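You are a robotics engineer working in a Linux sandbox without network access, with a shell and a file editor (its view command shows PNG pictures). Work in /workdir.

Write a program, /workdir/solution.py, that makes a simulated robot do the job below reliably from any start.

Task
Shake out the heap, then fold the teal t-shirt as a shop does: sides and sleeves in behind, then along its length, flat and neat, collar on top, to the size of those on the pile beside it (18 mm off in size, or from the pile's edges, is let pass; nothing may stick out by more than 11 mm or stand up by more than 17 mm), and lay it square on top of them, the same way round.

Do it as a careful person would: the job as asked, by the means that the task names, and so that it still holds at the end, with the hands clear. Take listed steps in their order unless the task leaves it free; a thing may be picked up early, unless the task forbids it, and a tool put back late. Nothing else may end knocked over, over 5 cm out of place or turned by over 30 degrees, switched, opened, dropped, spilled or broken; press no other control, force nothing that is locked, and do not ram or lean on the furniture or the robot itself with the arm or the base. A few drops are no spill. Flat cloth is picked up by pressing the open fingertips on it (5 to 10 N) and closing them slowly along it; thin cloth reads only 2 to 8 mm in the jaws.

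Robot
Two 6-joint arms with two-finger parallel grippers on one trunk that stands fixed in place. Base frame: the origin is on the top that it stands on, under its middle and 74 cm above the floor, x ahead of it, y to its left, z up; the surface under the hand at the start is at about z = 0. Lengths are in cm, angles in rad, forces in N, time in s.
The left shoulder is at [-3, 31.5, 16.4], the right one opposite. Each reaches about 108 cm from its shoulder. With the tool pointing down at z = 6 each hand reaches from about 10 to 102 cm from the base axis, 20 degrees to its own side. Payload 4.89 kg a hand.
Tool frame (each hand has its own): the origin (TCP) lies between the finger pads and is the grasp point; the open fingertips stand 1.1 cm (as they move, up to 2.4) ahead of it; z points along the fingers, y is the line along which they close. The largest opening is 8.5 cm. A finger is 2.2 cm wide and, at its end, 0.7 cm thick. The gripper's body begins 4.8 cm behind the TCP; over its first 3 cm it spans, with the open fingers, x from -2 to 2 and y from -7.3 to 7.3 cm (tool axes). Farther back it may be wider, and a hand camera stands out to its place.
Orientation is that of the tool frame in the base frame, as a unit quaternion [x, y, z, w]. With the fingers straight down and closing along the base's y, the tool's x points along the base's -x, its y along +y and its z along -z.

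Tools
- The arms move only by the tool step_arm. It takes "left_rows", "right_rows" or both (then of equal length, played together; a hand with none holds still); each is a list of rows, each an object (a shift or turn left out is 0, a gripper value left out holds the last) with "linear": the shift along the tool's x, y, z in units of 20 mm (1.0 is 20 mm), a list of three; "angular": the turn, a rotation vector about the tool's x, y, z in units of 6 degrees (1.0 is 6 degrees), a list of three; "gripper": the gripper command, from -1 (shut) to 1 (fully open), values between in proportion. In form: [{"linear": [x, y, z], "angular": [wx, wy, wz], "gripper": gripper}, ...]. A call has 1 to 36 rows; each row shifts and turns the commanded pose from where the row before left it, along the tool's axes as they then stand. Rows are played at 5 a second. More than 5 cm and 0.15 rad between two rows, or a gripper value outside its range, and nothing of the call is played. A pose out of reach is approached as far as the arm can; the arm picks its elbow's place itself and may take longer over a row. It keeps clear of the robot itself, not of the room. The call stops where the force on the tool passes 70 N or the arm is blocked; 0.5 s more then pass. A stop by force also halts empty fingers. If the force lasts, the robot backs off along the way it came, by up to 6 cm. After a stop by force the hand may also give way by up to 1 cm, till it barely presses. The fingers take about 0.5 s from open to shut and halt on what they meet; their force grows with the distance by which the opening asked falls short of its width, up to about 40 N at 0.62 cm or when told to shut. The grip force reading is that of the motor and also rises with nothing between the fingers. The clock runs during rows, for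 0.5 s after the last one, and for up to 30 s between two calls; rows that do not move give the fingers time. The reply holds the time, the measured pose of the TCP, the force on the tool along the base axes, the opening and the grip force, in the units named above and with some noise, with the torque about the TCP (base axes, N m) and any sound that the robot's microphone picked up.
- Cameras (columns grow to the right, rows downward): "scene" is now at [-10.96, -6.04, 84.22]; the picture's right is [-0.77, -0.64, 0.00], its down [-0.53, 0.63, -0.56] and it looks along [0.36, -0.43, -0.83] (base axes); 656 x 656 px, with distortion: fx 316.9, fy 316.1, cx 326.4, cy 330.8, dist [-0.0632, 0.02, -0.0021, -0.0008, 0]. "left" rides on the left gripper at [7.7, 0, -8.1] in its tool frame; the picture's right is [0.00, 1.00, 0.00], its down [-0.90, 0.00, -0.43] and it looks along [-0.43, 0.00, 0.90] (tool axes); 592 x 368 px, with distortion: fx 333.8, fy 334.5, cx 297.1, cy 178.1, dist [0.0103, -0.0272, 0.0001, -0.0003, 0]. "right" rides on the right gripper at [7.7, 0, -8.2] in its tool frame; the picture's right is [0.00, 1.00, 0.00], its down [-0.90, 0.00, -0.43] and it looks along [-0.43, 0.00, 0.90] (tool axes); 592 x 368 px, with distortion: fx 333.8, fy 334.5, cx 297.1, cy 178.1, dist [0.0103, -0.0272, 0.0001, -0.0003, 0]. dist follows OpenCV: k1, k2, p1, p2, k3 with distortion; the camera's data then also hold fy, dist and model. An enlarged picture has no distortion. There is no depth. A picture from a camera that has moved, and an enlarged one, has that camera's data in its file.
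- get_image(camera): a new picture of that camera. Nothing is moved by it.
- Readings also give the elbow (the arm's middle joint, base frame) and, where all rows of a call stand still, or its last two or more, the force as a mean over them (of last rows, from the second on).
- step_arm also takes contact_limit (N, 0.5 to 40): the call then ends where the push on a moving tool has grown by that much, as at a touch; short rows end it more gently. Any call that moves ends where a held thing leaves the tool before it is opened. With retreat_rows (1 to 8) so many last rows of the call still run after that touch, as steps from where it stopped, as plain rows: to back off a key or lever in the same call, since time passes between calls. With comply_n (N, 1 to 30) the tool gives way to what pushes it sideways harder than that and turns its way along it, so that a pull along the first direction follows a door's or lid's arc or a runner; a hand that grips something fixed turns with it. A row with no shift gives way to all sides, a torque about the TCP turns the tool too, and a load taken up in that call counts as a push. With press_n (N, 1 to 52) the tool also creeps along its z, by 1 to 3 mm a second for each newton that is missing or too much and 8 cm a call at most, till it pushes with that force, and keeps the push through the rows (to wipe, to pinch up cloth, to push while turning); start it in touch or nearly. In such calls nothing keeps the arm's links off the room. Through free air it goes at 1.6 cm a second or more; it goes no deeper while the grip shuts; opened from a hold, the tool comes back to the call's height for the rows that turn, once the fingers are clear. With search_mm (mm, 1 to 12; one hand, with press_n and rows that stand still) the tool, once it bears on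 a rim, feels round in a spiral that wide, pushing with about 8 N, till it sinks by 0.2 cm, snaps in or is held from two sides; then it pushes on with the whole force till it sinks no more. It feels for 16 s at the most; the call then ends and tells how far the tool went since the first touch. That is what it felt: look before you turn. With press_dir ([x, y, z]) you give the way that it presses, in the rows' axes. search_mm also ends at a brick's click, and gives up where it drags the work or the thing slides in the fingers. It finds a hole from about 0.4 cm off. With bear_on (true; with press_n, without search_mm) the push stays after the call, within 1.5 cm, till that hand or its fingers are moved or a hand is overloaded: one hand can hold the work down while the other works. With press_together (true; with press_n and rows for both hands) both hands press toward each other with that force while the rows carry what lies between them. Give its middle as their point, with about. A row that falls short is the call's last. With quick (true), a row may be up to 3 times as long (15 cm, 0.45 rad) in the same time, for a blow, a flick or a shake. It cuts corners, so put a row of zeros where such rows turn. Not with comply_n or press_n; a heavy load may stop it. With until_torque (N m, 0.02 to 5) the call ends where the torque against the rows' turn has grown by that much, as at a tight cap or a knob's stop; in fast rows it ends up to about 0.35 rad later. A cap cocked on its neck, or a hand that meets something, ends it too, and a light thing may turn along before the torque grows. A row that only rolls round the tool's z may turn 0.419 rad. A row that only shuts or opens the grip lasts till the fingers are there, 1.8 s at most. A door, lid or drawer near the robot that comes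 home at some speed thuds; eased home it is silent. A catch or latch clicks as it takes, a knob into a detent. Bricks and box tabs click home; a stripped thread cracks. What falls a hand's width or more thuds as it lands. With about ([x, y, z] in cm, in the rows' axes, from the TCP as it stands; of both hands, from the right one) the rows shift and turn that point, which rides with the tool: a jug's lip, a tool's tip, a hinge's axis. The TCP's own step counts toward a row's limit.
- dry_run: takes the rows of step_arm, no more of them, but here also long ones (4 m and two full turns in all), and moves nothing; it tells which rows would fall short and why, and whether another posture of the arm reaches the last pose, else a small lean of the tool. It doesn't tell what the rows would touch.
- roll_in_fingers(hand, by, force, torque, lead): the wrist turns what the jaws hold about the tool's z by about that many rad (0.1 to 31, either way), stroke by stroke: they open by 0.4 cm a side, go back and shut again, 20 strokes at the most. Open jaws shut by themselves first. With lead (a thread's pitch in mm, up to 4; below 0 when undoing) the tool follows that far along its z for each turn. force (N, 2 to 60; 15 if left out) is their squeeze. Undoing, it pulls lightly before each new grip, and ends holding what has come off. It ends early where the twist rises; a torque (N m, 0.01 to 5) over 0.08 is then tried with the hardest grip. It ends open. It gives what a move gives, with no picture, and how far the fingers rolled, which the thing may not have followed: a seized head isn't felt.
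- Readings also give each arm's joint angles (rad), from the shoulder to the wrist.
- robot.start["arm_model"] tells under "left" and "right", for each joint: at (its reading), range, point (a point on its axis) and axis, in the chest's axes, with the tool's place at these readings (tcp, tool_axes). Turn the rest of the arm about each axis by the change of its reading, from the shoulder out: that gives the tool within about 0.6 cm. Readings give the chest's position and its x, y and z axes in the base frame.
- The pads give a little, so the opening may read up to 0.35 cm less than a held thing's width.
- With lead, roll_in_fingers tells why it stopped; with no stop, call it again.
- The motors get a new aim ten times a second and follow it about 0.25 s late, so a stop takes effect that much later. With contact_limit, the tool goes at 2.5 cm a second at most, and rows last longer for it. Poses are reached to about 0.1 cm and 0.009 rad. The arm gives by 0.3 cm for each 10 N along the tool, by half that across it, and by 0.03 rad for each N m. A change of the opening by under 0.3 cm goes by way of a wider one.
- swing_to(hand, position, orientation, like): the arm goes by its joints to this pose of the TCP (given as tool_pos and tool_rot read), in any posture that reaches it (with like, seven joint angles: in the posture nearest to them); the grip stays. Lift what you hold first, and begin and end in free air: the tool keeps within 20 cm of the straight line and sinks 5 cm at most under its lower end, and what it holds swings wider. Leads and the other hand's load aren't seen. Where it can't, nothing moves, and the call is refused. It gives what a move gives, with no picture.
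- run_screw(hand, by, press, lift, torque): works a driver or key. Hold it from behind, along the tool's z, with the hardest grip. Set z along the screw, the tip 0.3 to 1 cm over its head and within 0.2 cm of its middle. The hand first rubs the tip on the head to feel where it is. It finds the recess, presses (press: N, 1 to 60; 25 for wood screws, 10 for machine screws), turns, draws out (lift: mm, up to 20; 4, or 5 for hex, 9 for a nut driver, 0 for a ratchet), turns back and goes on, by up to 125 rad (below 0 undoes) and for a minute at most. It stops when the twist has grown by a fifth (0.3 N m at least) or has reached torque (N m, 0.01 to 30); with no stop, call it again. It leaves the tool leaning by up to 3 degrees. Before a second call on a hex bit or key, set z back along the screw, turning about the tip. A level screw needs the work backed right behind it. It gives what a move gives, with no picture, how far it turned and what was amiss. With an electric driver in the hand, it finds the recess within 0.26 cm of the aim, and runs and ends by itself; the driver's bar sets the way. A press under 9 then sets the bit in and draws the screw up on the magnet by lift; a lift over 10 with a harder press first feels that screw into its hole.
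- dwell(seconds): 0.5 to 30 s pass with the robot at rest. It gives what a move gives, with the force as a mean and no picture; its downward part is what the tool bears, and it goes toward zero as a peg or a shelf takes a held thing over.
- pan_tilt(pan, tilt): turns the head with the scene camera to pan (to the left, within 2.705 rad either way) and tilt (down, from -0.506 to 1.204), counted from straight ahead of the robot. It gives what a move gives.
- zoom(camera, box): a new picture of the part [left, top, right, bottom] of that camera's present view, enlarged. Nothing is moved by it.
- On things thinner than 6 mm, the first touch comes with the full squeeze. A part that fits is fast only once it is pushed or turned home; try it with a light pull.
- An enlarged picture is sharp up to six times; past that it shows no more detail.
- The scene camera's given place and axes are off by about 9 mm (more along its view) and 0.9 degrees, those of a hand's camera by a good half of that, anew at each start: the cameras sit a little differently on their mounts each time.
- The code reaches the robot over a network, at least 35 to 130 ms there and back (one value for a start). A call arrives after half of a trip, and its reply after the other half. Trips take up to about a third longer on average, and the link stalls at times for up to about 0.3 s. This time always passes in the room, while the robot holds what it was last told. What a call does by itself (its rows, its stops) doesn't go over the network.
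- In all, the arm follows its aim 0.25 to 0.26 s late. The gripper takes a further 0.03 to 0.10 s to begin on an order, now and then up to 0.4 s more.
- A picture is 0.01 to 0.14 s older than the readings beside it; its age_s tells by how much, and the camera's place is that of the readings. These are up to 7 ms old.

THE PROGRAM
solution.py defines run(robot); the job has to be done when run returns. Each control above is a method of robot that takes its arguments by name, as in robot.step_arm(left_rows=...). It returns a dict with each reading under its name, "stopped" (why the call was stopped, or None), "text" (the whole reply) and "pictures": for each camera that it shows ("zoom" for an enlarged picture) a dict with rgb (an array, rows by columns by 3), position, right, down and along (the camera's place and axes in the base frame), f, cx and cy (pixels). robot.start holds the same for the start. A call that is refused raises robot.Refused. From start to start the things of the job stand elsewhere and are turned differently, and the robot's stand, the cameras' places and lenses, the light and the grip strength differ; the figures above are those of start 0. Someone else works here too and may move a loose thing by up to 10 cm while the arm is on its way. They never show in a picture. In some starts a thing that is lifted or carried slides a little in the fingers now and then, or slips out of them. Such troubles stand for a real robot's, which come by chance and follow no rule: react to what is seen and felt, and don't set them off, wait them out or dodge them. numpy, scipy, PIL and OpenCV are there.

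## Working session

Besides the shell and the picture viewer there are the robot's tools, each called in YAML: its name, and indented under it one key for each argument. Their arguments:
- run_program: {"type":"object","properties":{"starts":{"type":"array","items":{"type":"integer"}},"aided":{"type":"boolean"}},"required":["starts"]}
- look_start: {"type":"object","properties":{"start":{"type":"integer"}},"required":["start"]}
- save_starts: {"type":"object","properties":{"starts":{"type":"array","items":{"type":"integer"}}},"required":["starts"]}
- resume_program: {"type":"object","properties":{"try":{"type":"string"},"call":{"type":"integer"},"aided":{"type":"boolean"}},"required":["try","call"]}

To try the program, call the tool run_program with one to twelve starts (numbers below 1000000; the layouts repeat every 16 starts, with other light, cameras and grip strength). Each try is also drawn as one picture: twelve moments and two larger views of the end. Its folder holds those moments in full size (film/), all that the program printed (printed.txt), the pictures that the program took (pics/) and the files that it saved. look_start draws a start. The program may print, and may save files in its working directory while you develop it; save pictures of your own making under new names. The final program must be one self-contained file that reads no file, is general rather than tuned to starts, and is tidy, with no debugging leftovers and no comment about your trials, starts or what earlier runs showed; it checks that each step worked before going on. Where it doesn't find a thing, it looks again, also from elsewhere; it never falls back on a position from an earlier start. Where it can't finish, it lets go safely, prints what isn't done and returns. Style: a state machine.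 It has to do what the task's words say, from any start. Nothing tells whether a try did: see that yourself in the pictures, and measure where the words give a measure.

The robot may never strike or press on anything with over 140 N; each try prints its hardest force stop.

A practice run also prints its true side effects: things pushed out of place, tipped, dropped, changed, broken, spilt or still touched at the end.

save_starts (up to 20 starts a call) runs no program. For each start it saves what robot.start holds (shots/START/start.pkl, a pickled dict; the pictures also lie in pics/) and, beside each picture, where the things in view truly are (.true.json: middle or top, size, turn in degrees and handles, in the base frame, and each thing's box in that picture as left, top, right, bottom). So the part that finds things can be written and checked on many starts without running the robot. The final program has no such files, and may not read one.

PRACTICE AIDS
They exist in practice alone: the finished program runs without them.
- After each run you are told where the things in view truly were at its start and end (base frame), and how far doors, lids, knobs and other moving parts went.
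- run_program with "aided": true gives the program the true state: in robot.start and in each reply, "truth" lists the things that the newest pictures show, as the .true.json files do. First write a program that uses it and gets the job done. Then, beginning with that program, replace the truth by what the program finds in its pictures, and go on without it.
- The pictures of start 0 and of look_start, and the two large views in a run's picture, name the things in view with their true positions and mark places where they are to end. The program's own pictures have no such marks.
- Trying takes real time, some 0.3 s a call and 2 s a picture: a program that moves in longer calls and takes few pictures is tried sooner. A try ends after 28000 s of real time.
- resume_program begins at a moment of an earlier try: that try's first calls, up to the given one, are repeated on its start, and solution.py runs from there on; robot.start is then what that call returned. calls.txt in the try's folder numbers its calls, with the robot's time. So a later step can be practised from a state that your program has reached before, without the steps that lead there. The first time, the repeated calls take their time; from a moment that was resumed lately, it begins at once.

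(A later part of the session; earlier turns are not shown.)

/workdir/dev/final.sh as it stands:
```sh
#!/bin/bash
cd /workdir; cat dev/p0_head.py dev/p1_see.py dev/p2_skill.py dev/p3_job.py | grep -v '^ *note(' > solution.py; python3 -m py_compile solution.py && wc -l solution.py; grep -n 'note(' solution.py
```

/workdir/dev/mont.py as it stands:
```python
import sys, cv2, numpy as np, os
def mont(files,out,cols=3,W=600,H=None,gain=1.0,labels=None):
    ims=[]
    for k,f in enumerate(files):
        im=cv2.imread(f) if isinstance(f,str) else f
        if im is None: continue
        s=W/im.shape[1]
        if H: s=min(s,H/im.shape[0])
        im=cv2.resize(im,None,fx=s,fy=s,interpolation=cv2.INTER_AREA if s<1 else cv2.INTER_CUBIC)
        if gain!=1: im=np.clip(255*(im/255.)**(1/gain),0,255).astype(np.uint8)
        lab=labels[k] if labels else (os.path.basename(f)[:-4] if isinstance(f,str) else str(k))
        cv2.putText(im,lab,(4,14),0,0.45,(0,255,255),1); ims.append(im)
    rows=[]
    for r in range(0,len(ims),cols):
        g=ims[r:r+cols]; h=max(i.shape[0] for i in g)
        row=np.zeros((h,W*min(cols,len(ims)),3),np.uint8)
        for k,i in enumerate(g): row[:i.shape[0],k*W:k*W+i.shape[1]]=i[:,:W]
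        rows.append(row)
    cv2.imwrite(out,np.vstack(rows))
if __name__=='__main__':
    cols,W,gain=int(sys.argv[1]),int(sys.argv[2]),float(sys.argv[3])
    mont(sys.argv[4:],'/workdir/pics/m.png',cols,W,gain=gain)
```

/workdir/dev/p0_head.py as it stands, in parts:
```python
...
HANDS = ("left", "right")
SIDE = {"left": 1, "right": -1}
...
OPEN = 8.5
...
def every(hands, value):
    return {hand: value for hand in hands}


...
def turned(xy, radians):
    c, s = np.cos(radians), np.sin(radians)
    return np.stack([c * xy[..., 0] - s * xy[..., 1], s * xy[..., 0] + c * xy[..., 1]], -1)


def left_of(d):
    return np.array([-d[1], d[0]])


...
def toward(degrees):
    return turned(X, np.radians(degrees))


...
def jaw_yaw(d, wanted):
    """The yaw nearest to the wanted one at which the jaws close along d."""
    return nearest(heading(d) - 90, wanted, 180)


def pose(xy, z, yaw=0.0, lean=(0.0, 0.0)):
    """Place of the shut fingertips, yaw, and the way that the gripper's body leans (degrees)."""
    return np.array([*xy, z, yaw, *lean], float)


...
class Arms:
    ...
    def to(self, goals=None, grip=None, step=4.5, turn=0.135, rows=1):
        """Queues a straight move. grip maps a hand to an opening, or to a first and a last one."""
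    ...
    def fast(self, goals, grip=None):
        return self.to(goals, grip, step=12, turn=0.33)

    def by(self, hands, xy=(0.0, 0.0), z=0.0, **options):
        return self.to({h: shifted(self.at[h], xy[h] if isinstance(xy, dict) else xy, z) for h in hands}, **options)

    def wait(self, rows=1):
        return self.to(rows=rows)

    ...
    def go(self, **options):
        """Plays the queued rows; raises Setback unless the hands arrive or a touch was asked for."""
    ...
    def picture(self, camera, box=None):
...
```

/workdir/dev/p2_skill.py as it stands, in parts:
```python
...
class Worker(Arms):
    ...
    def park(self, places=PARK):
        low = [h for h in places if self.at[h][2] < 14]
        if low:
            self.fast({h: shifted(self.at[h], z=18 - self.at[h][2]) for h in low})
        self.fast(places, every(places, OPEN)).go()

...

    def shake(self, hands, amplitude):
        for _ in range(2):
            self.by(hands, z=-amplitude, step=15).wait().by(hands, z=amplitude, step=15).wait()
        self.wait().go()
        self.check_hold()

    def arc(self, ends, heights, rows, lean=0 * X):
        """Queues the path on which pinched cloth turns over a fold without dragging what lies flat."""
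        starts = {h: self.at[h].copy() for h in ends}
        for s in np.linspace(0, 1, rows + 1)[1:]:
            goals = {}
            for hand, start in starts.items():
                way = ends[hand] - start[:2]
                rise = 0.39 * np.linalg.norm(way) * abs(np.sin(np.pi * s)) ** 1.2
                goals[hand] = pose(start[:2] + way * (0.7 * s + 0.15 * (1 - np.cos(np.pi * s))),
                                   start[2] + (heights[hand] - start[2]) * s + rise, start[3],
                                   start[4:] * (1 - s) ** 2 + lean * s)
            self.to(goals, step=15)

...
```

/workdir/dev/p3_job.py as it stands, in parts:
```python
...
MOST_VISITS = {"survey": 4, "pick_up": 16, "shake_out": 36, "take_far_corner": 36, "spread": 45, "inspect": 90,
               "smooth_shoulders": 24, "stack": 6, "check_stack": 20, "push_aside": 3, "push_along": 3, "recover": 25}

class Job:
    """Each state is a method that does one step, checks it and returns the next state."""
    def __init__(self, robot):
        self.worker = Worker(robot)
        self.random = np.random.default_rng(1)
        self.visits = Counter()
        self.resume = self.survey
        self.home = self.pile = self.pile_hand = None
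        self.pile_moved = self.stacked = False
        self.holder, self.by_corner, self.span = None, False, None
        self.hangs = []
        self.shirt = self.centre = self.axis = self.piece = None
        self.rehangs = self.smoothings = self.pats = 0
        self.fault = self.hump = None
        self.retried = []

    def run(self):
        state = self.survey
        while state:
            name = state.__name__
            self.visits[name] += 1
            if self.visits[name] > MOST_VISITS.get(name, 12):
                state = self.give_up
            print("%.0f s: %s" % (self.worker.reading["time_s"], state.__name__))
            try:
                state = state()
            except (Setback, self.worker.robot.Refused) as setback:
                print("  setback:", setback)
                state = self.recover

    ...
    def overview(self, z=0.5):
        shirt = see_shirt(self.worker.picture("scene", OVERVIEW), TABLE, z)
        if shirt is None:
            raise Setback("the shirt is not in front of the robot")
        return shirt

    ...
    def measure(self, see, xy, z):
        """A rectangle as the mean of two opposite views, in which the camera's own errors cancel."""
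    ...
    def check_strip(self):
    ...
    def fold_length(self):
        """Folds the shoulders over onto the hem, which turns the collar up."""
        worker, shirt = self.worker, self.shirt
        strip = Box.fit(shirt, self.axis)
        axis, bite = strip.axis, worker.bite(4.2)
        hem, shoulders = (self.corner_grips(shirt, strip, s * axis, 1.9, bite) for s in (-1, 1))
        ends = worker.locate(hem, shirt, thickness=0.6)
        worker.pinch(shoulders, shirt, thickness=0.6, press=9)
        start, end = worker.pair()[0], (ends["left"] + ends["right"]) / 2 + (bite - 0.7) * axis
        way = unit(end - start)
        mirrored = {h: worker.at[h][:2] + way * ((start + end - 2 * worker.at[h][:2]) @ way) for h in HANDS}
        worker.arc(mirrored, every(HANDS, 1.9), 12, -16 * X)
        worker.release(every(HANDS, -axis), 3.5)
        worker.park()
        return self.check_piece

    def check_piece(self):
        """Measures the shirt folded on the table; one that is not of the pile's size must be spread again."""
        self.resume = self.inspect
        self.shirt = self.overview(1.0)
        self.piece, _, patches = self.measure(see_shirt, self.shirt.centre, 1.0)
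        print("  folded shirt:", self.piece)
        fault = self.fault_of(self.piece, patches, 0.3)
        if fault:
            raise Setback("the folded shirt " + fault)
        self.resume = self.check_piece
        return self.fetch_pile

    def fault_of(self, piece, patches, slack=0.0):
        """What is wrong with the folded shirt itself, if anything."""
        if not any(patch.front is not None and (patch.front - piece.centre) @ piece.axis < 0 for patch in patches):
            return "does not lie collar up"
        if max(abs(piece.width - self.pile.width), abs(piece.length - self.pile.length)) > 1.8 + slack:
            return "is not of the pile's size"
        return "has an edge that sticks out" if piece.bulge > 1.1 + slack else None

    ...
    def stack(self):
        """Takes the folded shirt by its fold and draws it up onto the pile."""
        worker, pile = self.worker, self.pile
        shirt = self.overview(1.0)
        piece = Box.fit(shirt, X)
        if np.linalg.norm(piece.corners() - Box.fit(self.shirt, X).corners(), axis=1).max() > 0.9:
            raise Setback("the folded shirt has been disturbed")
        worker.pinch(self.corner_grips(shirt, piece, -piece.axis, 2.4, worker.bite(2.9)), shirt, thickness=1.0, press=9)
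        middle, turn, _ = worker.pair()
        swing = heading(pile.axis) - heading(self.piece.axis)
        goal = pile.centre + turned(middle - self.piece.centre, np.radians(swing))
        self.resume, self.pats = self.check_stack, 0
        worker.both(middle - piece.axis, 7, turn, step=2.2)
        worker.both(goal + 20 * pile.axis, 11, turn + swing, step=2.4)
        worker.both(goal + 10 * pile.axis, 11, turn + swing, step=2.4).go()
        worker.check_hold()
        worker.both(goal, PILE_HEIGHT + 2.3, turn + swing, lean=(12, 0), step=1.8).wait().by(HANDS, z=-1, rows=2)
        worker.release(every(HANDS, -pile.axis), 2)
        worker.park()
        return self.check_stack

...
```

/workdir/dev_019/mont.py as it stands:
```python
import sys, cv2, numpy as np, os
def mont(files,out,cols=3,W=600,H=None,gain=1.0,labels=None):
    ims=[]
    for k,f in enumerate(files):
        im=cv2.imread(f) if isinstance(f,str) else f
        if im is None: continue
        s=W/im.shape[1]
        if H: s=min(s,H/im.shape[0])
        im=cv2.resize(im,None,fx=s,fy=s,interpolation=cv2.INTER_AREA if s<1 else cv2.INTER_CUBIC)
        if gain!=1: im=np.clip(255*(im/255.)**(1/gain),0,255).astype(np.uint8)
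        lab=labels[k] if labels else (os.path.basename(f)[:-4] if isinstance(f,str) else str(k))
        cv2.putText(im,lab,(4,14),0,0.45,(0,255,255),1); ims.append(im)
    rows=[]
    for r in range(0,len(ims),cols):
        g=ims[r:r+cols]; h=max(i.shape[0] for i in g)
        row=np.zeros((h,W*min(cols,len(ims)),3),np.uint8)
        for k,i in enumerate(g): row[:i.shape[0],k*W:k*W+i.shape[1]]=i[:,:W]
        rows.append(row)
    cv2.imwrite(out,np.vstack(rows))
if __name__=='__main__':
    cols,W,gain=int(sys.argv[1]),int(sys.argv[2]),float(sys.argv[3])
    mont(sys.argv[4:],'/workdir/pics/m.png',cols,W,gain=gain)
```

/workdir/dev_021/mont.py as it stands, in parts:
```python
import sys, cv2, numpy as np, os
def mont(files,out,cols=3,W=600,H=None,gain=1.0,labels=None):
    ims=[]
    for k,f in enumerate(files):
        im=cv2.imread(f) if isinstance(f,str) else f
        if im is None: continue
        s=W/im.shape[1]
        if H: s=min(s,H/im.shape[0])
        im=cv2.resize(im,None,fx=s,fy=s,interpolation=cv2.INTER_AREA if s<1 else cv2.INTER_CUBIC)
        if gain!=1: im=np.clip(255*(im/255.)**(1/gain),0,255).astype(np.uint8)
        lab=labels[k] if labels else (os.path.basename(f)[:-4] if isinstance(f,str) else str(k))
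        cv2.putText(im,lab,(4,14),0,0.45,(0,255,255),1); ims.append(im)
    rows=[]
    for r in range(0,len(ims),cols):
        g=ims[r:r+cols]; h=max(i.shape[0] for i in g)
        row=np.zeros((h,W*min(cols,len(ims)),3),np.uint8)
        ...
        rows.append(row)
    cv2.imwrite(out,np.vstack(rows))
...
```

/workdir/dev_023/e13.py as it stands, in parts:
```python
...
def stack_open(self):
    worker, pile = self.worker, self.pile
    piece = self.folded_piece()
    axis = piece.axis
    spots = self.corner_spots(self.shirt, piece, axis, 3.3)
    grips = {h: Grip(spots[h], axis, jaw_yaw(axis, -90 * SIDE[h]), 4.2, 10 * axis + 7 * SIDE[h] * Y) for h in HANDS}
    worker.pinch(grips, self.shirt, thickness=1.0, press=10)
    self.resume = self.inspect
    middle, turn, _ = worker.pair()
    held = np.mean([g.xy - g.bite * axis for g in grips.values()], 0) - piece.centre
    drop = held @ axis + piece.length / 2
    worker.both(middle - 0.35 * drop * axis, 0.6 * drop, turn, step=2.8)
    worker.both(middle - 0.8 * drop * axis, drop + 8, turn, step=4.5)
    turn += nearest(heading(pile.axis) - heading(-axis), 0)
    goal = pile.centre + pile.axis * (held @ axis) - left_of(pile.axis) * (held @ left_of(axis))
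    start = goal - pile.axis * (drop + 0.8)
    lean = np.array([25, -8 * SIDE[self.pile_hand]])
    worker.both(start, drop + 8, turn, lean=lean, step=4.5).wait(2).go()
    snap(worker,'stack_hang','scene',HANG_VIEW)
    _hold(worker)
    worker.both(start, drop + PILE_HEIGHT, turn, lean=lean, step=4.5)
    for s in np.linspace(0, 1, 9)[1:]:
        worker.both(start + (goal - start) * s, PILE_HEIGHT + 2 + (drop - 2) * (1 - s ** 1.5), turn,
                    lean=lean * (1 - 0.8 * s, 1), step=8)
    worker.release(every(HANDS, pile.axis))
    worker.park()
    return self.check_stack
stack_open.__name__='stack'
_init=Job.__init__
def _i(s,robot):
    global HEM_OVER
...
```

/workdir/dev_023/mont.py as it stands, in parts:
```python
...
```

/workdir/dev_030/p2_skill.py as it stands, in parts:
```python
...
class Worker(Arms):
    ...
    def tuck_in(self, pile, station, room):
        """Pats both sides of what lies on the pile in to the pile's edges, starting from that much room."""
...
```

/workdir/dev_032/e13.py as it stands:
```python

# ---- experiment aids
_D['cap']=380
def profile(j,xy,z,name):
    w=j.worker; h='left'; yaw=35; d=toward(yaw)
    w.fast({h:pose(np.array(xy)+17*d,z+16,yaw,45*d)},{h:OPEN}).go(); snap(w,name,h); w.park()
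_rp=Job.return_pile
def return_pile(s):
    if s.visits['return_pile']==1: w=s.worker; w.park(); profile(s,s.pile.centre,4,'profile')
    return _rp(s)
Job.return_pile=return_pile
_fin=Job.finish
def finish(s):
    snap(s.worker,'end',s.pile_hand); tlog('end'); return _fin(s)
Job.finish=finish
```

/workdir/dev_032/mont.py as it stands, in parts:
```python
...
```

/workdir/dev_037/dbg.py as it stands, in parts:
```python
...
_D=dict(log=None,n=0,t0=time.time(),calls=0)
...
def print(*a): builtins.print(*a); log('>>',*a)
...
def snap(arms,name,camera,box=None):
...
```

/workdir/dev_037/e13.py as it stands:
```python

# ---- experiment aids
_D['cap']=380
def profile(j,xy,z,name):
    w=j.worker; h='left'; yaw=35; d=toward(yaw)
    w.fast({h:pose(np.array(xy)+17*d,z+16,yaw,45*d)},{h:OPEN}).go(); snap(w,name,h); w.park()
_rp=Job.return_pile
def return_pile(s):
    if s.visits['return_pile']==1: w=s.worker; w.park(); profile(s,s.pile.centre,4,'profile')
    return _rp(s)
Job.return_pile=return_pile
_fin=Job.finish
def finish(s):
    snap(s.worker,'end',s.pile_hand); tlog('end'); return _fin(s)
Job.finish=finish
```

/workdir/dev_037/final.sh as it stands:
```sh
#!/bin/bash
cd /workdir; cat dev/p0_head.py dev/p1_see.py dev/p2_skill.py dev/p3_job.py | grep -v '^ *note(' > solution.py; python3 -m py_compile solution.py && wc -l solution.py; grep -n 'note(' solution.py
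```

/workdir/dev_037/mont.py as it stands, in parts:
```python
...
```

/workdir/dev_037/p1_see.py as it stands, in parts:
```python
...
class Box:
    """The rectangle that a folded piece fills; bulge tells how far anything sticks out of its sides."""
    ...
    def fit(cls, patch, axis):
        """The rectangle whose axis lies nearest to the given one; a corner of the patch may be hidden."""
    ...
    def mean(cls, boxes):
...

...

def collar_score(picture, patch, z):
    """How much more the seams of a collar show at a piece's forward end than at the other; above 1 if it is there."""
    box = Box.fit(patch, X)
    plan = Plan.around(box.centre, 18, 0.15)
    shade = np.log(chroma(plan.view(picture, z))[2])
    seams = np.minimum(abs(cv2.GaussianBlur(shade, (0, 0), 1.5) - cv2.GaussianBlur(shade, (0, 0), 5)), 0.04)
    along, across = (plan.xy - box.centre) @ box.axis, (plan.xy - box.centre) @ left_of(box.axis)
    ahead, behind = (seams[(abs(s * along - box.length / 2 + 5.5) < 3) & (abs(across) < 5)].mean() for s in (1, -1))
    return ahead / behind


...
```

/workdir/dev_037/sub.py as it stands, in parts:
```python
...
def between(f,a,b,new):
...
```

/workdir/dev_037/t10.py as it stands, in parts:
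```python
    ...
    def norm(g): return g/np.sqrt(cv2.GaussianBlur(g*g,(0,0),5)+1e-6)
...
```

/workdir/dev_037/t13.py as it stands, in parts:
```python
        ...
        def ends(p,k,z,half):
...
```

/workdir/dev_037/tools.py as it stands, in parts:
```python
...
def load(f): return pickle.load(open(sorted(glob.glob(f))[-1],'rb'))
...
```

```bash
cd /workdir && for f in e14 e15 e16; do echo "== $f"; cat dev/$f.py | head -50; done; cat dev/build.sh; grep -l 'arm_model' dev/e*.py; sed -n 178,186p runs/037_start199/calls.txt | cut -c1-150; grep -n 'wall\|side_wall' runs/037_start199/log.txt | head -3
```

```text
== e14

def run(robot):
    j=Job(robot); w=j.worker
    try:
        j.survey()
        if j.pile_in_the_way(): j.clear_table()
        else:
            j.slide_pile(np.array([j.lane_end(), SIDE[j.pile_hand]*30])); j.look_at_pile(j.pile.centre)
        tlog('end'); w.park()
    except Setback as e: print('setback',e)
== e15

# ---- experiment: pushes with a light press
def run(robot):
    j=Job(robot); w=j.worker; _D['job']=j
    j.survey(); h=j.pile_hand
    for k in range(5):
        log('=== round',k)
        j.slide_pile(np.array([40,j.lane()-1])); j.look_at_pile(j.pile.centre); tlog('out')
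        if k%2:
            w.at[h][4]+=(k-2)*0.9
        j.push_along(); j.look_at_pile(j.pile.centre); tlog('back')
== e16

# ---- experiment aids
_D['cap']=800
def profile(j,xy,z,name):
    w=j.worker; h='left'; yaw=35; d=toward(yaw)
    w.fast({h:pose(np.array(xy)+17*d,z+16,yaw,45*d)},{h:OPEN}).go(); snap(w,name,h); w.park()
_rp=Job.return_pile
def return_pile(s):
    if s.visits['return_pile']==1: w=s.worker; w.park(); profile(s,s.pile.centre,4,'profile')
    return _rp(s)
Job.return_pile=return_pile
_fin=Job.finish
def finish(s):
    snap(s.worker,'end',s.pile_hand); tlog('end'); return _fin(s)
Job.finish=finish
MOST_VISITS['recover']=12
_cs=Job.check_stack
def check_stack(s):
    nxt=_cs(s)
    if not _D.get('redone'):
        _D['redone']=1; s.stacked=False; s.resume=s.inspect; raise Setback('forced redo')
    return nxt
Job.check_stack=check_stack
#!/bin/bash
cd /workdir; cat dev/p0_head.py dev/p1_see.py dev/p2_skill.py dev/p3_job.py dev/dbg.py "$@" > solution.py; python3 -m py_compile solution.py && wc -l solution.py
dev/e12.py
178 257.8 s step_arm
179 257.9 s zoom
180 258.7 s step_arm
181 260.9 s step_arm
182 263.6 s step_arm
183 263.7 s zoom
184 265.4 s step_arm
185 265.5 s get_image
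186 265.6 s get_image
```

```bash
cd /workdir && head -20 dev/e12.py; python3 - <<'E'
import sys; sys.path.insert(0,'dev'); from sub import *
sub('1','''def collar_score(''','''def worst_tab(patches, box):
    """How far a loose end sticks out of a folded piece's side, where its foot is, and the way out there."""
    stations = np.arange(-0.4 * box.length, 0.4 * box.length, 0.6)
    outlines = [patch.outline - Box.fit(patch, box.axis).centre for patch in patches]
    tabs = []
    for out in (left_of(box.axis), -left_of(box.axis)):
        edge = np.mean([[(o @ out)[abs(o @ box.axis - v) < 0.35].max(initial=0) for v in stations] for o in outlines], 0)
        foot = ndimage.grey_opening(edge, 17, mode="nearest")
        k = (edge - foot).argmax()
        tabs.append((edge[k] - foot[k], box.centre + stations[k] * box.axis + foot[k] * out, out))
    return max(tabs, key=lambda tab: tab[0])


def collar_score(''')
sub('2','''    def shake(self, hands''','''    def tuck(self, hand, xy, out, length):
        """Pushes a loose end back into the side of a folded piece with the shut fingertips."""
        def tips(off, z):
            return {hand: pose(xy + off * out, z, jaw_yaw(out, 0))}

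        self.fast(tips(length + 2.5, 8), {hand: 0}).to(tips(length + 2.5, 0.1)).wait()
        self.to(tips(0.1, 0.1), step=0.8).wait().to(tips(3, 0.5)).by([hand], z=8).go()
        self.park()

    def shake(self, hands''')
E
cat > dev/e17.py <<'E'

MODE='base'
def run(robot):
    if 'arm_model' not in robot.start: robot.start['arm_model']={h:{'point':[[6,42*SIDE[h],0]]} for h in HANDS}
    j=Job(robot); w=j.worker; _D['job']=j
    w.wall=71.9; w.side_wall['right']=90; j.pile_hand='right'
    j.pile=j.home=Box(np.array([14.8,-69.1]),toward(17),21.5,24.0); j.axis=-X
    for h in HANDS: w.picture(h)
    w.picture('scene')
    if MODE=='low':
        def arc(ends,heights,rows,lean=0*X):
            starts={h:w.at[h].copy() for h in ends}
            for s in np.linspace(0,1,rows+1)[1:]:
                goals={}
                for hand,start in starts.items():
                    way=ends[hand]-start[:2]
                    rise=0.24*np.linalg.norm(way)*abs(np.sin(np.pi*s))**0.9
                    goals[hand]=pose(start[:2]+way*(0.7*s+0.15*(1-np.cos(np.pi*s))),start[2]+(heights[hand]-start[2])*s+rise,start[3],start[4:]*(1-s)**2+lean*s)
                w.to(goals,step=15)
        w.arc=arc
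    j.check_strip(); j.fold_length()
    for k in range(3):
        sh=j.overview(1.0); piece,_,patches=j.measure(see_shirt,sh.centre,1.0); tab=worst_tab(patches,piece)
        print('piece',piece,tab)
        if tab[0]<0.7 or k==2: break
        w.park(); w.tuck('left' if tab[2][1]>0 else 'right',tab[1],tab[2],tab[0])
    w.park(); h='left'; yaw=70; d=toward(yaw)
    w.fast({h:pose(piece.centre+22*d,14,yaw,45*d)},{h:OPEN}).go(); snap(w,'profile',h)
E
dev/build.sh dev/e17.py
```

```text
def resumed(robot, wall, side, home, centre, axis):
    robot.start["arm_model"]={h:{"point":[[6,42*SIDE[h],0]]} for h in HANDS}
    j=Job(robot); w=j.worker; _D['job']=j; w.wall=wall; w.side_wall['right']=side; j.pile_hand='right'
    j.home=j.pile=Box(np.array(home[2:4]),toward(home[4]),*home[:2]); j.centre=np.array(centre); j.axis=toward(axis)
    return j
def go_on(j,state,stop=('recover',)):
    while state and state.__name__ not in stop:
        print("%.0f s: %s" % (j.worker.reading["time_s"], state.__name__))
        try: state=state()
        except Setback as e: print('setback',e); state=None
def profile(j,xy,z,name):
    w=j.worker
    for h,yaw in(('left',90),):
        d=toward(yaw); w.fast({h:pose(np.array(xy)+17*d,z+16,yaw,45*d)},{h:OPEN}).go(); snap(w,name,h)
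    w.park()
def run(robot):
    j=resumed(robot,73,91,(21.3,23.8,15.8,-69,17),(38,-2),-179)
    j.worker.picture('left'); j.worker.picture('right')
    j.shirt=j.overview(0.8)
1696 solution.py
```

resume_program:
  try: "037_start199"
  call: 183
  aided: true

```text
start 199: the program ran to its end; ended at 318 s after 39 calls; force stops 1, the hardest at 70 N; side effects: none; picture: runs/038_start199/film.png
truly, at the start (base frame, cm): teal t-shirt middle [38.6, -37.8, 3.5]; folded orange t-shirt middle [15.5, -68.5, 3.1], turned -74.0 degrees
truly, at the end (base frame, cm): teal t-shirt middle [53.1, 0.3, 1.3]
  strip: 20.3 x 49.2 at (38.4, 2.2) heading -179, bulge 0.3
piece 20.9 x 24.9 at (54.0, 0.3) heading 3, bulge 0.9 (np.float64(1.2607220563798727), array([53.71, 10.39]), array([-0.05,  1.  ]))
piece 20.7 x 24.8 at (53.9, 0.2) heading 3, bulge 0.7 (np.float64(0.9954731543399546), array([55.5 , 10.37]), array([-0.05,  1.  ]))
piece 20.7 x 24.9 at (54.0, 0.2) heading 2, bulge 0.6 (np.float64(0.8735980530875107), array([53.24, 10.22]), array([-0.04,  1.  ]))
```

```bash
cd /workdir; R=runs/038_start199; ls $R/*.jpg | xargs -n1 basename | tr '\n' ' '; grep 'tuck' $R/log.txt | cut -c1-150; python3 dev/mont.py 3 592 1.3 $R/*above*.jpg $R/*profile*.jpg; sed -i "s/^MODE='base'/MODE='low'/" dev/e17.py; dev/build.sh dev/e17.py
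```

```text
001_run_l.jpg 002_run_r.jpg 003_run_s.jpg 004_overview_s.jpg 005_aim_l.jpg 006_aim_r.jpg 007_aim_l.jpg 008_aim_r.jpg 009_overview_s.jpg 010_above_r.jpg 011_above_r.jpg 012_overview_s.jpg 013_above_r.jpg 014_above_r.jpg 015_overview_s.jpg 016_above_r.jpg 017_above_r.jpg 018_profile_l.jpg #22 tuck<run t 293.0 r2809 | 53.4 13.5 8.5 F -0.7 0.4 -0.1 o0.02 g32
#23 park<tuck t 295.2 r2811 | 46.2 20.0 42.1 F 0.6 -1.0 0.0 o8.51 g0 | 46.0 -20.1 42.0 F -1.0 0.1 0.0 o8.49 g0
#30 tuck<run t 307.1 r2841 | 55.1 13.3 8.4 F 0.6 -0.8 0.3 o0.0 g28
#31 park<tuck t 309.3 r2843 | 46.0 20.0 42.2 F -0.3 0.0 0.2 o8.53 g0 | 45.9 -20.1 42.0 F -0.1 0.4 -0.8 o8.49 g0
1696 solution.py
```

View /workdir/pics/m.png

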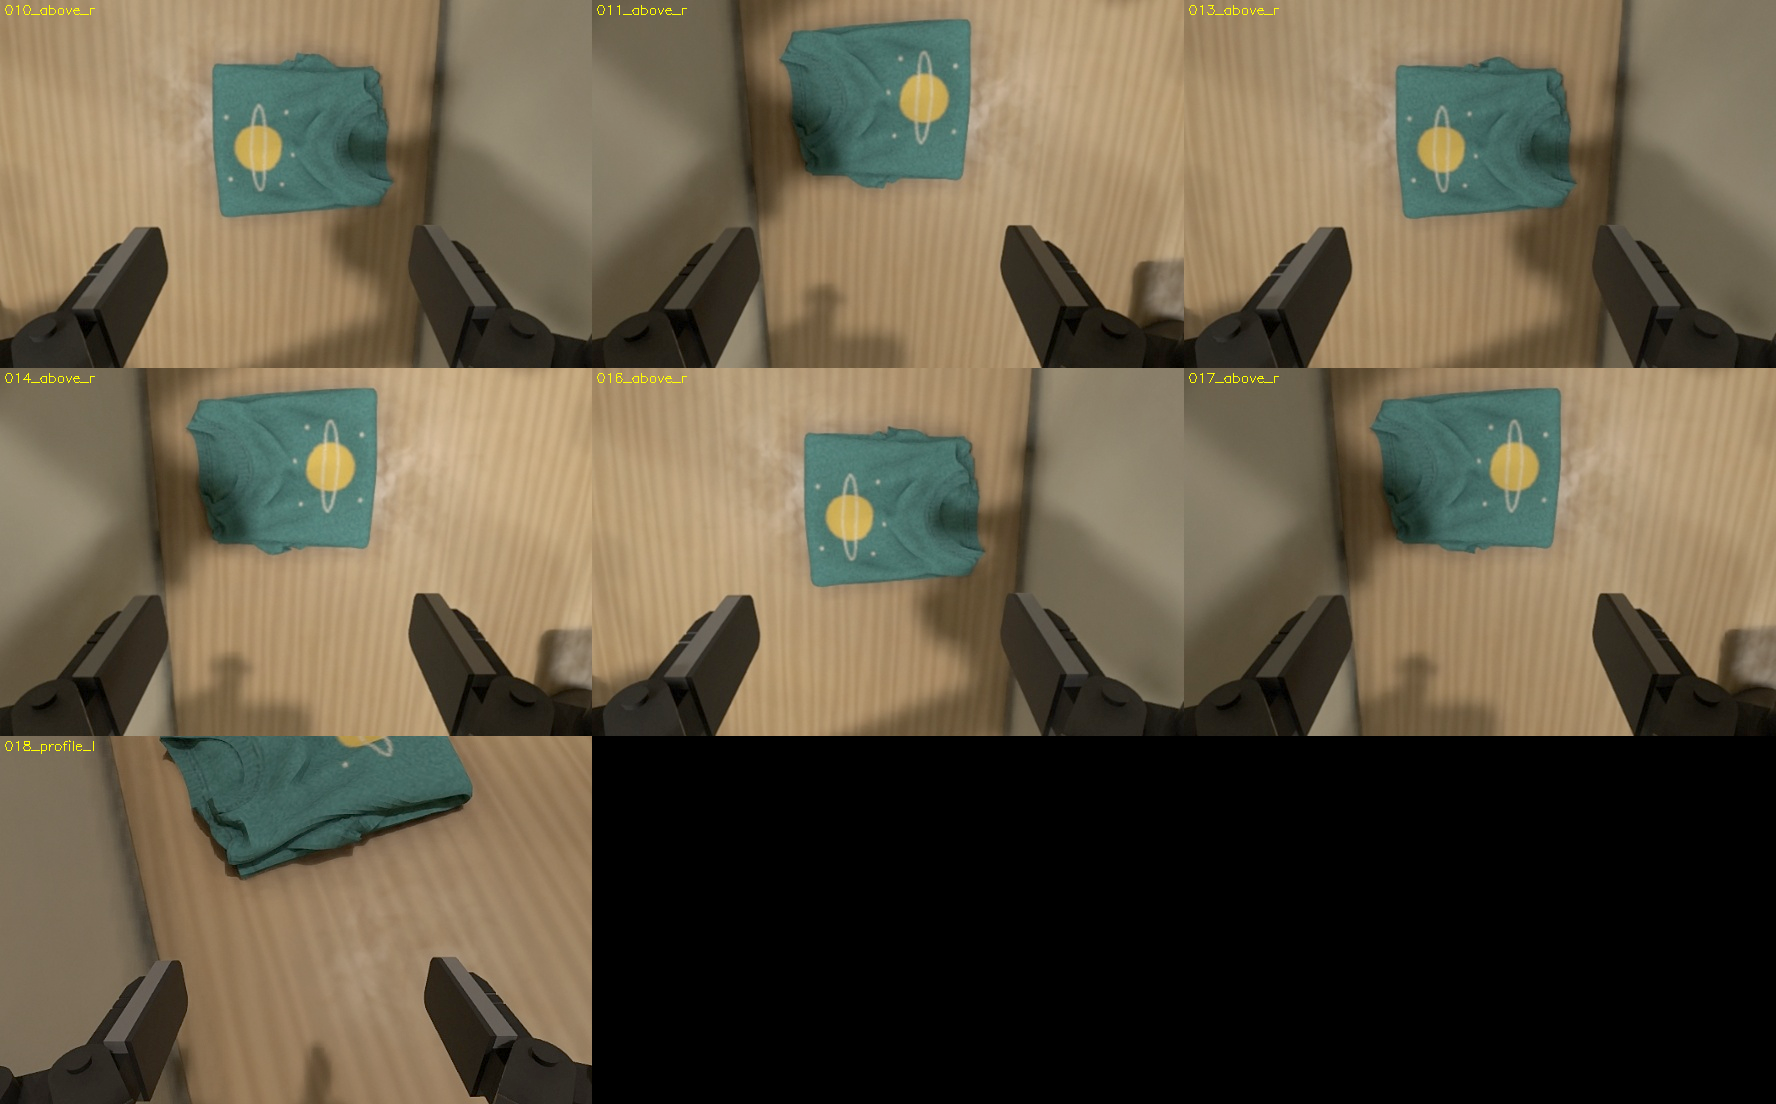

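```bash
cd /workdir && python3 - <<'E'
import sys; sys.path.insert(0,'dev'); from sub import *
between('2','    def tuck(self','    def shake(self','''    def tuck(self, hand, xy, out, length):
        """Pushes a loose end back into the side of a folded piece with the shut fingertips, in a row of three spots."""
        def tips(along, off, z):
            return {hand: pose(xy + along * left_of(out) + off * out, z, jaw_yaw(out, 0))}

        self.fast(tips(0, length + 2, 8), {hand: 0})
        for along in (0, -2, 2):
            self.to(tips(along, length + 2, 0.1)).wait().to(tips(along, -0.2, 0.1), step=1).wait()
            self.to(tips(along, length + 2, 0.1))
        self.by([hand], z=8).go()
        self.park()

''')
E
sed -i 's/if tab\[0\]<0.7 or k==2/if tab[0]<0.7 or k==1/' dev/e17.py; dev/build.sh dev/e17.py
```

```text
1699 solution.py
```

resume_program:
  try: "037_start199"
  call: 183
  aided: true

```text
start 199: the program ran to its end; ended at 293 s after 24 calls; force stops 0; side effects: none; picture: runs/039_start199/film.png
truly, at the start (base frame, cm): teal t-shirt middle [38.6, -37.8, 3.5]; folded orange t-shirt middle [15.5, -68.5, 3.1], turned -74.0 degrees
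truly, at the end (base frame, cm): teal t-shirt middle [52.9, 0.2, 1.3]
  strip: 20.3 x 49.1 at (38.4, 2.2) heading -179, bulge 0.3
piece 20.4 x 24.3 at (53.5, -0.0) heading -0, bulge 0.4 (np.float64(0.2562811184945808), array([62.47,  9.66]), array([0.01, 1.  ]))
```

```bash
cd /workdir; R=runs/039_start199; grep ' T \|release' $R/log.txt | cut -c1-170; grep ' T ' runs/038_start199/log.txt | cut -c1-170; python3 dev/mont.py 3 592 1.3 $R/*above*.jpg $R/*profile*.jpg
```

```text
#14 release<fold_length t 277.3 r186 | 59.9 9.1 1.8 F -0.4 0.3 0.6 o0.38 g39 | 61.5 -8.3 1.8 F -0.1 0.3 0.9 o0.38 g14
#15 release<fold_length t 279.5 r223 | 65.0 9.1 9.7 F 0.1 0.4 0.6 o3.04 g0 | 66.4 -8.2 9.8 F 0.2 -0.5 0.1 o3.05 g0
  T measure teal t-shirt [52.9,0.2,1.3] [[64.1,9.7,0.2],[42.5,10.8,1.1],[42.0,-10.1,1.6],[64.7,-9.1,1.5]] 3.9
  T measure teal t-shirt [53.1,0.3,1.3] [[63.7,10.0,0.2],[42.8,10.4,0.8],[42.6,-10.6,2.1],[65.3,-9.3,1.0]] 4.0
  T measure teal t-shirt [53.1,0.3,1.3] [[63.6,10.0,0.2],[42.8,10.4,0.8],[42.6,-10.6,2.1],[65.3,-9.3,1.0]] 3.9
  T measure teal t-shirt [53.1,0.3,1.3] [[63.6,10.0,0.2],[42.8,10.4,0.8],[42.6,-10.6,2.1],[65.3,-9.3,1.0]] 3.9
```

View /workdir/pics/m.png

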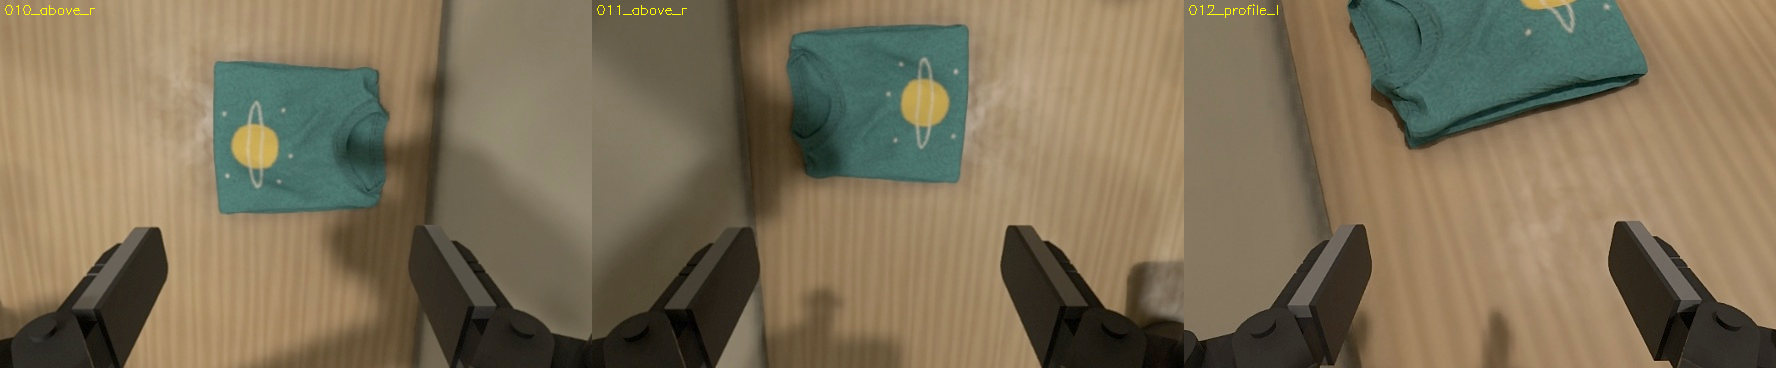

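```bash
cd /workdir && python3 - <<'E'
import sys,pickle,glob; sys.path.insert(0,'dev'); from sub import *
print([t for t in pickle.load(open(glob.glob('runs/039_start199/011*pkl')[0],'rb'))['truth']])
sub('2','''    def arc(self, ends, heights, rows, lean=0 * X):''','''    def arc(self, ends, heights, rows, lean=0 * X, peak=0.39, sharpness=1.2):''')
sub('2','rise = 0.39 * np.linalg.norm(way) * abs(np.sin(np.pi * s)) ** 1.2','rise = peak * np.linalg.norm(way) * abs(np.sin(np.pi * s)) ** sharpness')
sub('3','worker.arc(mirrored, every(HANDS, 1.9), 12, -16 * X)','worker.arc(mirrored, every(HANDS, 1.9), 12, -16 * X, peak=0.24, sharpness=0.9)')
sub('3','''"""Folds the shoulders over onto the hem, which turns the collar up."""''','''"""Folds the shoulders over onto the hem, which turns the collar up; a low arc keeps the sleeves from swinging out."""''')
sub('3','''        worker.park()
        return self.check_piece

    def check_piece''','''        worker.park()
        self.tucks = 0
        return self.check_piece

    def check_piece''')
sub('3','''        print("  folded shirt:", self.piece)
''','''        self.tab = worst_tab(patches, self.piece)
        print("  folded shirt: %s; sticks out by %.1f" % (self.piece, self.tab[0]))
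        if 0.8 < self.tab[0] < 3.5 and self.tucks < 2:
            return self.tuck_in
''')
sub('3','''    def fault_of(self''','''    def tuck_in(self):
        self.resume, self.tucks = self.check_piece, self.tucks + 1
        length, xy, out = self.tab
        self.worker.park()
        self.worker.tuck("left" if out[1] > 0 else "right", xy, out, length)
        return self.check_piece

    def fault_of(self''')
sub('3','''if piece.bulge > 1.1 + slack else None''','''if max(piece.bulge, worst_tab(patches, piece)[0]) > 1.1 else None''')
sub('3','self.rehangs = self.smoothings = self.pats = 0\n        self.fault = self.hump = None','self.rehangs = self.smoothings = self.tucks = self.pats = 0\n        self.fault = self.tab = self.hump = None')
sub('3','goal = pile.centre + turned(middle','goal = pile.centre + 0.3 * pile.axis + turned(middle')
sub('3','''"smooth_shoulders": 24, "stack": 6, "check_stack": 20, "push_aside": 3, "push_along": 3, "recover": 25}''','''"smooth_shoulders": 24, "check_piece": 24, "stack": 6, "check_stack": 20, "push_aside": 3, "push_along": 3,
               "recover": 25}
LATEST_SPREADING_S = 620''')
sub('3','''            if self.visits[name] > MOST_VISITS.get(name, 12):
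                state = self.give_up
            print("%.0f s: %s" % (self.worker.reading["time_s"], state.__name__))''','''            now = self.worker.reading["time_s"]
            if self.visits[name] > MOST_VISITS.get(name, 12) or (state in (self.pick_up, self.spread) and now > LATEST_SPREADING_S):
                state = self.give_up
            print("%.0f s: %s" % (now, state.__name__))''')
E
for d in runs/032_*; do grep '^#' $d/log.txt | tail -1 | cut -d'|' -f1; done; dev/build.sh dev/e13.py; for c in a b c d; do (python3 dev/m9.py $c 2>&1 | grep 'XX\|setback\|one\|Error' | grep -v 'XX drag' | cut -c1-220 > /tmp/m9$c.txt) & done; wait; tail -n 12 /tmp/m9?.txt
```

```text
[{'name': 'teal t-shirt', 'centre': [52.9, 0.2, 1.3], 'corners': [[64.1, 9.7, 0.2], [42.5, 10.8, 1.1], [42.0, -10.1, 1.6], [64.7, -9.1, 1.5]], 'top_z': 3.9}]
#308 follow<drag t 379.1 r3167 
#155 finish<finish t 233.5 r2284 
#229 finish<finish t 361.8 r3497 
#167 finish<finish t 256.9 r2511 
#308 picture_from_above<close_look t 415.8 r3347 
#228 finish<finish t 366.8 r3279 
#289 finish<finish t 442.5 r3869 
#201 finish<finish t 314.0 r2873 
#218 finish<finish t 338.6 r3333 
#260 park<let_go t 425.4 r4158 
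#202 finish<finish t 332.0 r2997 
#189 finish<finish t 288.9 r2634 
1700 solution.py
==> /tmp/m9a.txt <==
XX push [([25.5, 10.9], 90), ([26.3, -3.3], 102), ([32.4, -31.3], 102), ([35.8, -52.2], 90)]
XX push [([48.7, -63.0], 0), ([39.9, -63.1], 0), ([31.1, -62.1], 4)]
>> Done: the folded shirt lies square on the pile.

==> /tmp/m9b.txt <==
XX survey right side -8.6 [ 44. -49.  39.]
XX lay_ahead left rad -0.2 [16. 28. 42.]
XX lay_ahead left rad -0.0 [16. 27. 40.]
XX spread right side -0.1 [ 20. -10.  19.]
XX fold_length right side -0.1 [17. -9.  6.]
XX push [([19.7, 11.0], 90), ([21.7, -8.3], 90)]
XX push [([34.6, -19.1], 0), ([23.2, -19.2], 0), ([11.8, -18.6], 2)]
>> Done: the folded shirt lies square on the pile.

==> /tmp/m9c.txt <==
XX push [([23.4, 10.8], 90), ([24.3, -3.4], 105), ([31.9, -31.4], 105), ([35.8, -65.1], 90)]
XX push [([48.7, -76.0], 0), ([36.6, -76.0], 0), ([24.4, -76.9], -4)]
>> Done: the folded shirt lies square on the pile.

==> /tmp/m9d.txt <==
XX push [([23.4, 10.8], 90), ([24.3, -3.4], 105), ([31.9, -31.4], 105), ([35.8, -54.0], 90)]
XX push [([48.7, -64.8], 0), ([42.6, -64.9], 0), ([36.5, -65.6], -3)]
>> Done: the folded shirt lies square on the pile.
```

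```bash
cd /workdir && for d in runs/032_* runs/037_*; do echo $d $(grep -B3 'folded shirt:\|on the pile:' $d/log.txt | grep 'T measure teal\|on the pile:' | sed 's/.*\]\] //; s/.*stands up by /r/' | tr '\n' ' '); done; dev/final.sh; python3 - <<'E'
import re,ast
s=open('/workdir/solution.py').read()
names=set(re.findall(r'def (\w+)',s))|set(re.findall(r'\b([A-Z][A-Z_]{2,})\b',s))|set(re.findall(r'self\.(\w+)',s))
print([n for n in names if len(re.findall(r'\b'+n+r'\b',s))<2])
print(max(map(len,s.split('\n'))))
E
python3 -m pyflakes solution.py 2>&1 | head
```

```text
runs/032_start186 4.7 7.7 r0.8
runs/032_start187 6.1 8.5 r0.2
runs/032_start86 3.9 7.3 r0.6
runs/032_start87 4.8 7.6 r0.5
runs/032_start88 4.1 8.1 r0.9 8.0 r0.7
runs/032_start89 4.0 8.3 r0.9 8.0 r0.6
runs/032_start92 4.0 7.7 r0.9 7.4 r0.9 7.5 r0.7
runs/032_start93 3.4 7.6 r1.1 7.6 r0.9 7.6 r0.9
runs/032_start94 4.1 7.8 r1.4 7.2 r0.8
runs/032_start96
runs/032_start97 3.8 7.6 r0.9 7.6 r0.9 7.6 r0.6
runs/032_start99 4.3 7.5 r1.0 7.3 r0.7
runs/037_start196 3.6 8.1 r0.8 4.3 4.0 7.5 r0.9 7.4 r0.7
runs/037_start199 3.4 7.4 r0.6 3.6 7.1 r0.8
runs/037_start202 5.4 8.4 r1.8 5.4 8.3 r0.9 8.3 r0.8
runs/037_start203 4.7 7.9 r1.4 4.4 7.8 r1.0 7.8 r0.8
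1625 solution.py
['CHAIN_APPROX_NONE', '__str__', 'INTER_CUBIC', 'MORPH_CLOSE', 'DIST_MASK_PRECISE', 'RETR_EXTERNAL', 'TM_CCOEFF_NORMED']
132
python3.13: No module named pyflakes
```

```bash
cd /workdir && ls runs/037_*/*profile*.jpg runs/032_start{186,187,89,88}/*profile*.jpg; python3 dev/mont.py 3 592 1.4 runs/037_*/*profile*.jpg runs/032_start{186,187,89}/*profile*.jpg; awk 'length>125{print FILENAME": "FNR": "length}' dev/p?_*.py
```

```text
runs/032_start187/047_profile_l.jpg
runs/032_start89/066_profile_l.jpg
runs/037_start196/167_profile_l.jpg
runs/037_start202/166_profile_l.jpg
runs/037_start203/117_profile_l.jpg
dev/p1_see.py: 431: 126
dev/p3_job.py: 44: 132
dev/p3_job.py: 156: 126
dev/p3_job.py: 493: 126ls: cannot access 'runs/032_start186/*profile*.jpg': No such file or directory
ls: cannot access 'runs/032_start88/*profile*.jpg': No such file or directory
[ WARN:0@0.051] global loadsave.cpp:275 findDecoder imread_('runs/032_start186/*profile*.jpg'): can't open/read file: check file path/integrity
```

View /workdir/pics/m.png

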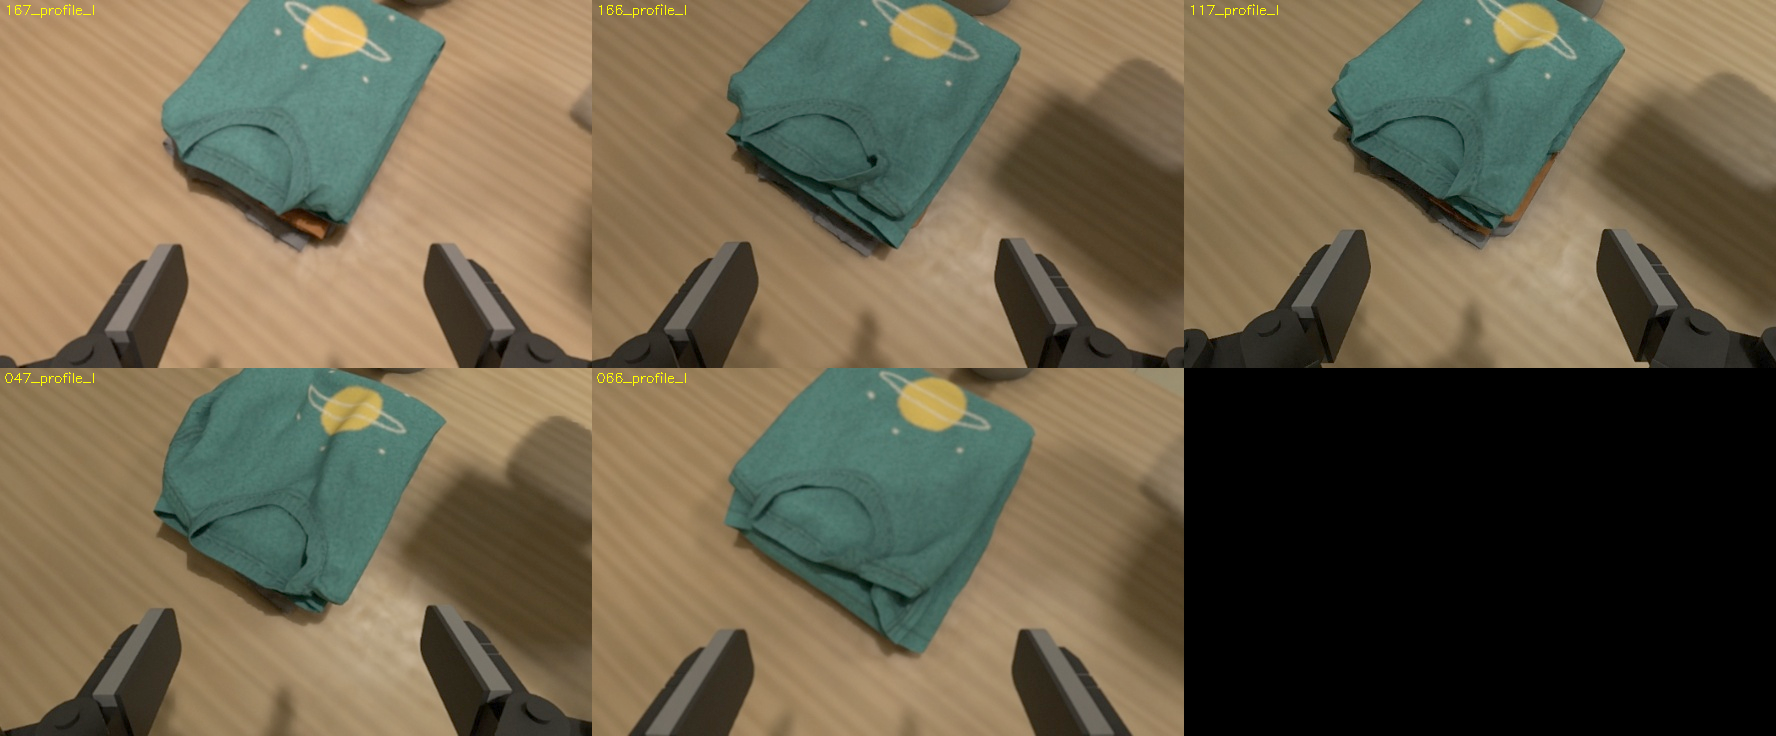

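```bash
cd /workdir && python3 - <<'E'
import sys; sys.path.insert(0,'dev'); from sub import *
sub('3','''            if self.visits[name] > MOST_VISITS.get(name, 12) or (state in (self.pick_up, self.spread) and now > LATEST_SPREADING_S):
''','''            too_late = now > LATEST_SPREADING_S and state in (self.pick_up, self.spread)
            if too_late or self.visits[name] > MOST_VISITS.get(name, 12):
''')
sub('3','"""Folds the shoulders over onto the hem, which turns the collar up; a low arc keeps the sleeves from swinging out."""','"""Folds the shoulders over onto the hem, which turns the collar up; a low arc keeps the sleeves in."""')
E
cat > dev/e18.py <<'E'

_wt=worst_tab; TT=[1.5]
def worst_tab(p,b):
    t=_wt(p,b); return (TT.pop(),b.centre+left_of(b.axis)*b.width/2+6*b.axis,left_of(b.axis)) if TT else t
E
dev/build.sh dev/e13.py dev/e18.py; for c in a b; do (python3 dev/m9.py $c 2>&1 | grep 'XX\|setback\|one\|Error\|tuck\|sticks' | grep -v 'XX drag\|XX push' | cut -c1-220 > /tmp/m9$c.txt) & done; wait; tail -n 12 /tmp/m9[ab].txt; dev/final.sh; cp solution.py sol_040.py; rm -rf dev_040; cp -r dev dev_040; df -h /workdir | tail -1
```

```text
1705 solution.py
==> /tmp/m9a.txt <==
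>>   folded shirt: 21.0 x 24.4 at (52.8, 0.0) heading -0, bulge -0.0; sticks out by 1.5
>> 168 s: tuck_in
>>   folded shirt: 21.0 x 24.4 at (52.8, 0.0) heading -0, bulge 0.0; sticks out by 0.0
>> Done: the folded shirt lies square on the pile.

==> /tmp/m9b.txt <==
XX survey right side -8.6 [ 44. -49.  39.]
XX lay_ahead left rad -0.2 [16. 28. 42.]
XX lay_ahead left rad -0.0 [16. 27. 40.]
XX spread right side -0.1 [ 20. -10.  19.]
XX fold_length right side -0.1 [17. -9.  6.]
>>   folded shirt: 21.0 x 24.4 at (46.9, 0.0) heading -0, bulge 0.1; sticks out by 1.5
>> 185 s: tuck_in
>>   folded shirt: 21.0 x 24.5 at (46.9, 0.0) heading -0, bulge 0.1; sticks out by 0.1
>> Done: the folded shirt lies square on the pile.
1626 solution.py
/dev/vda        252G  7.1G   75G   9% /
```

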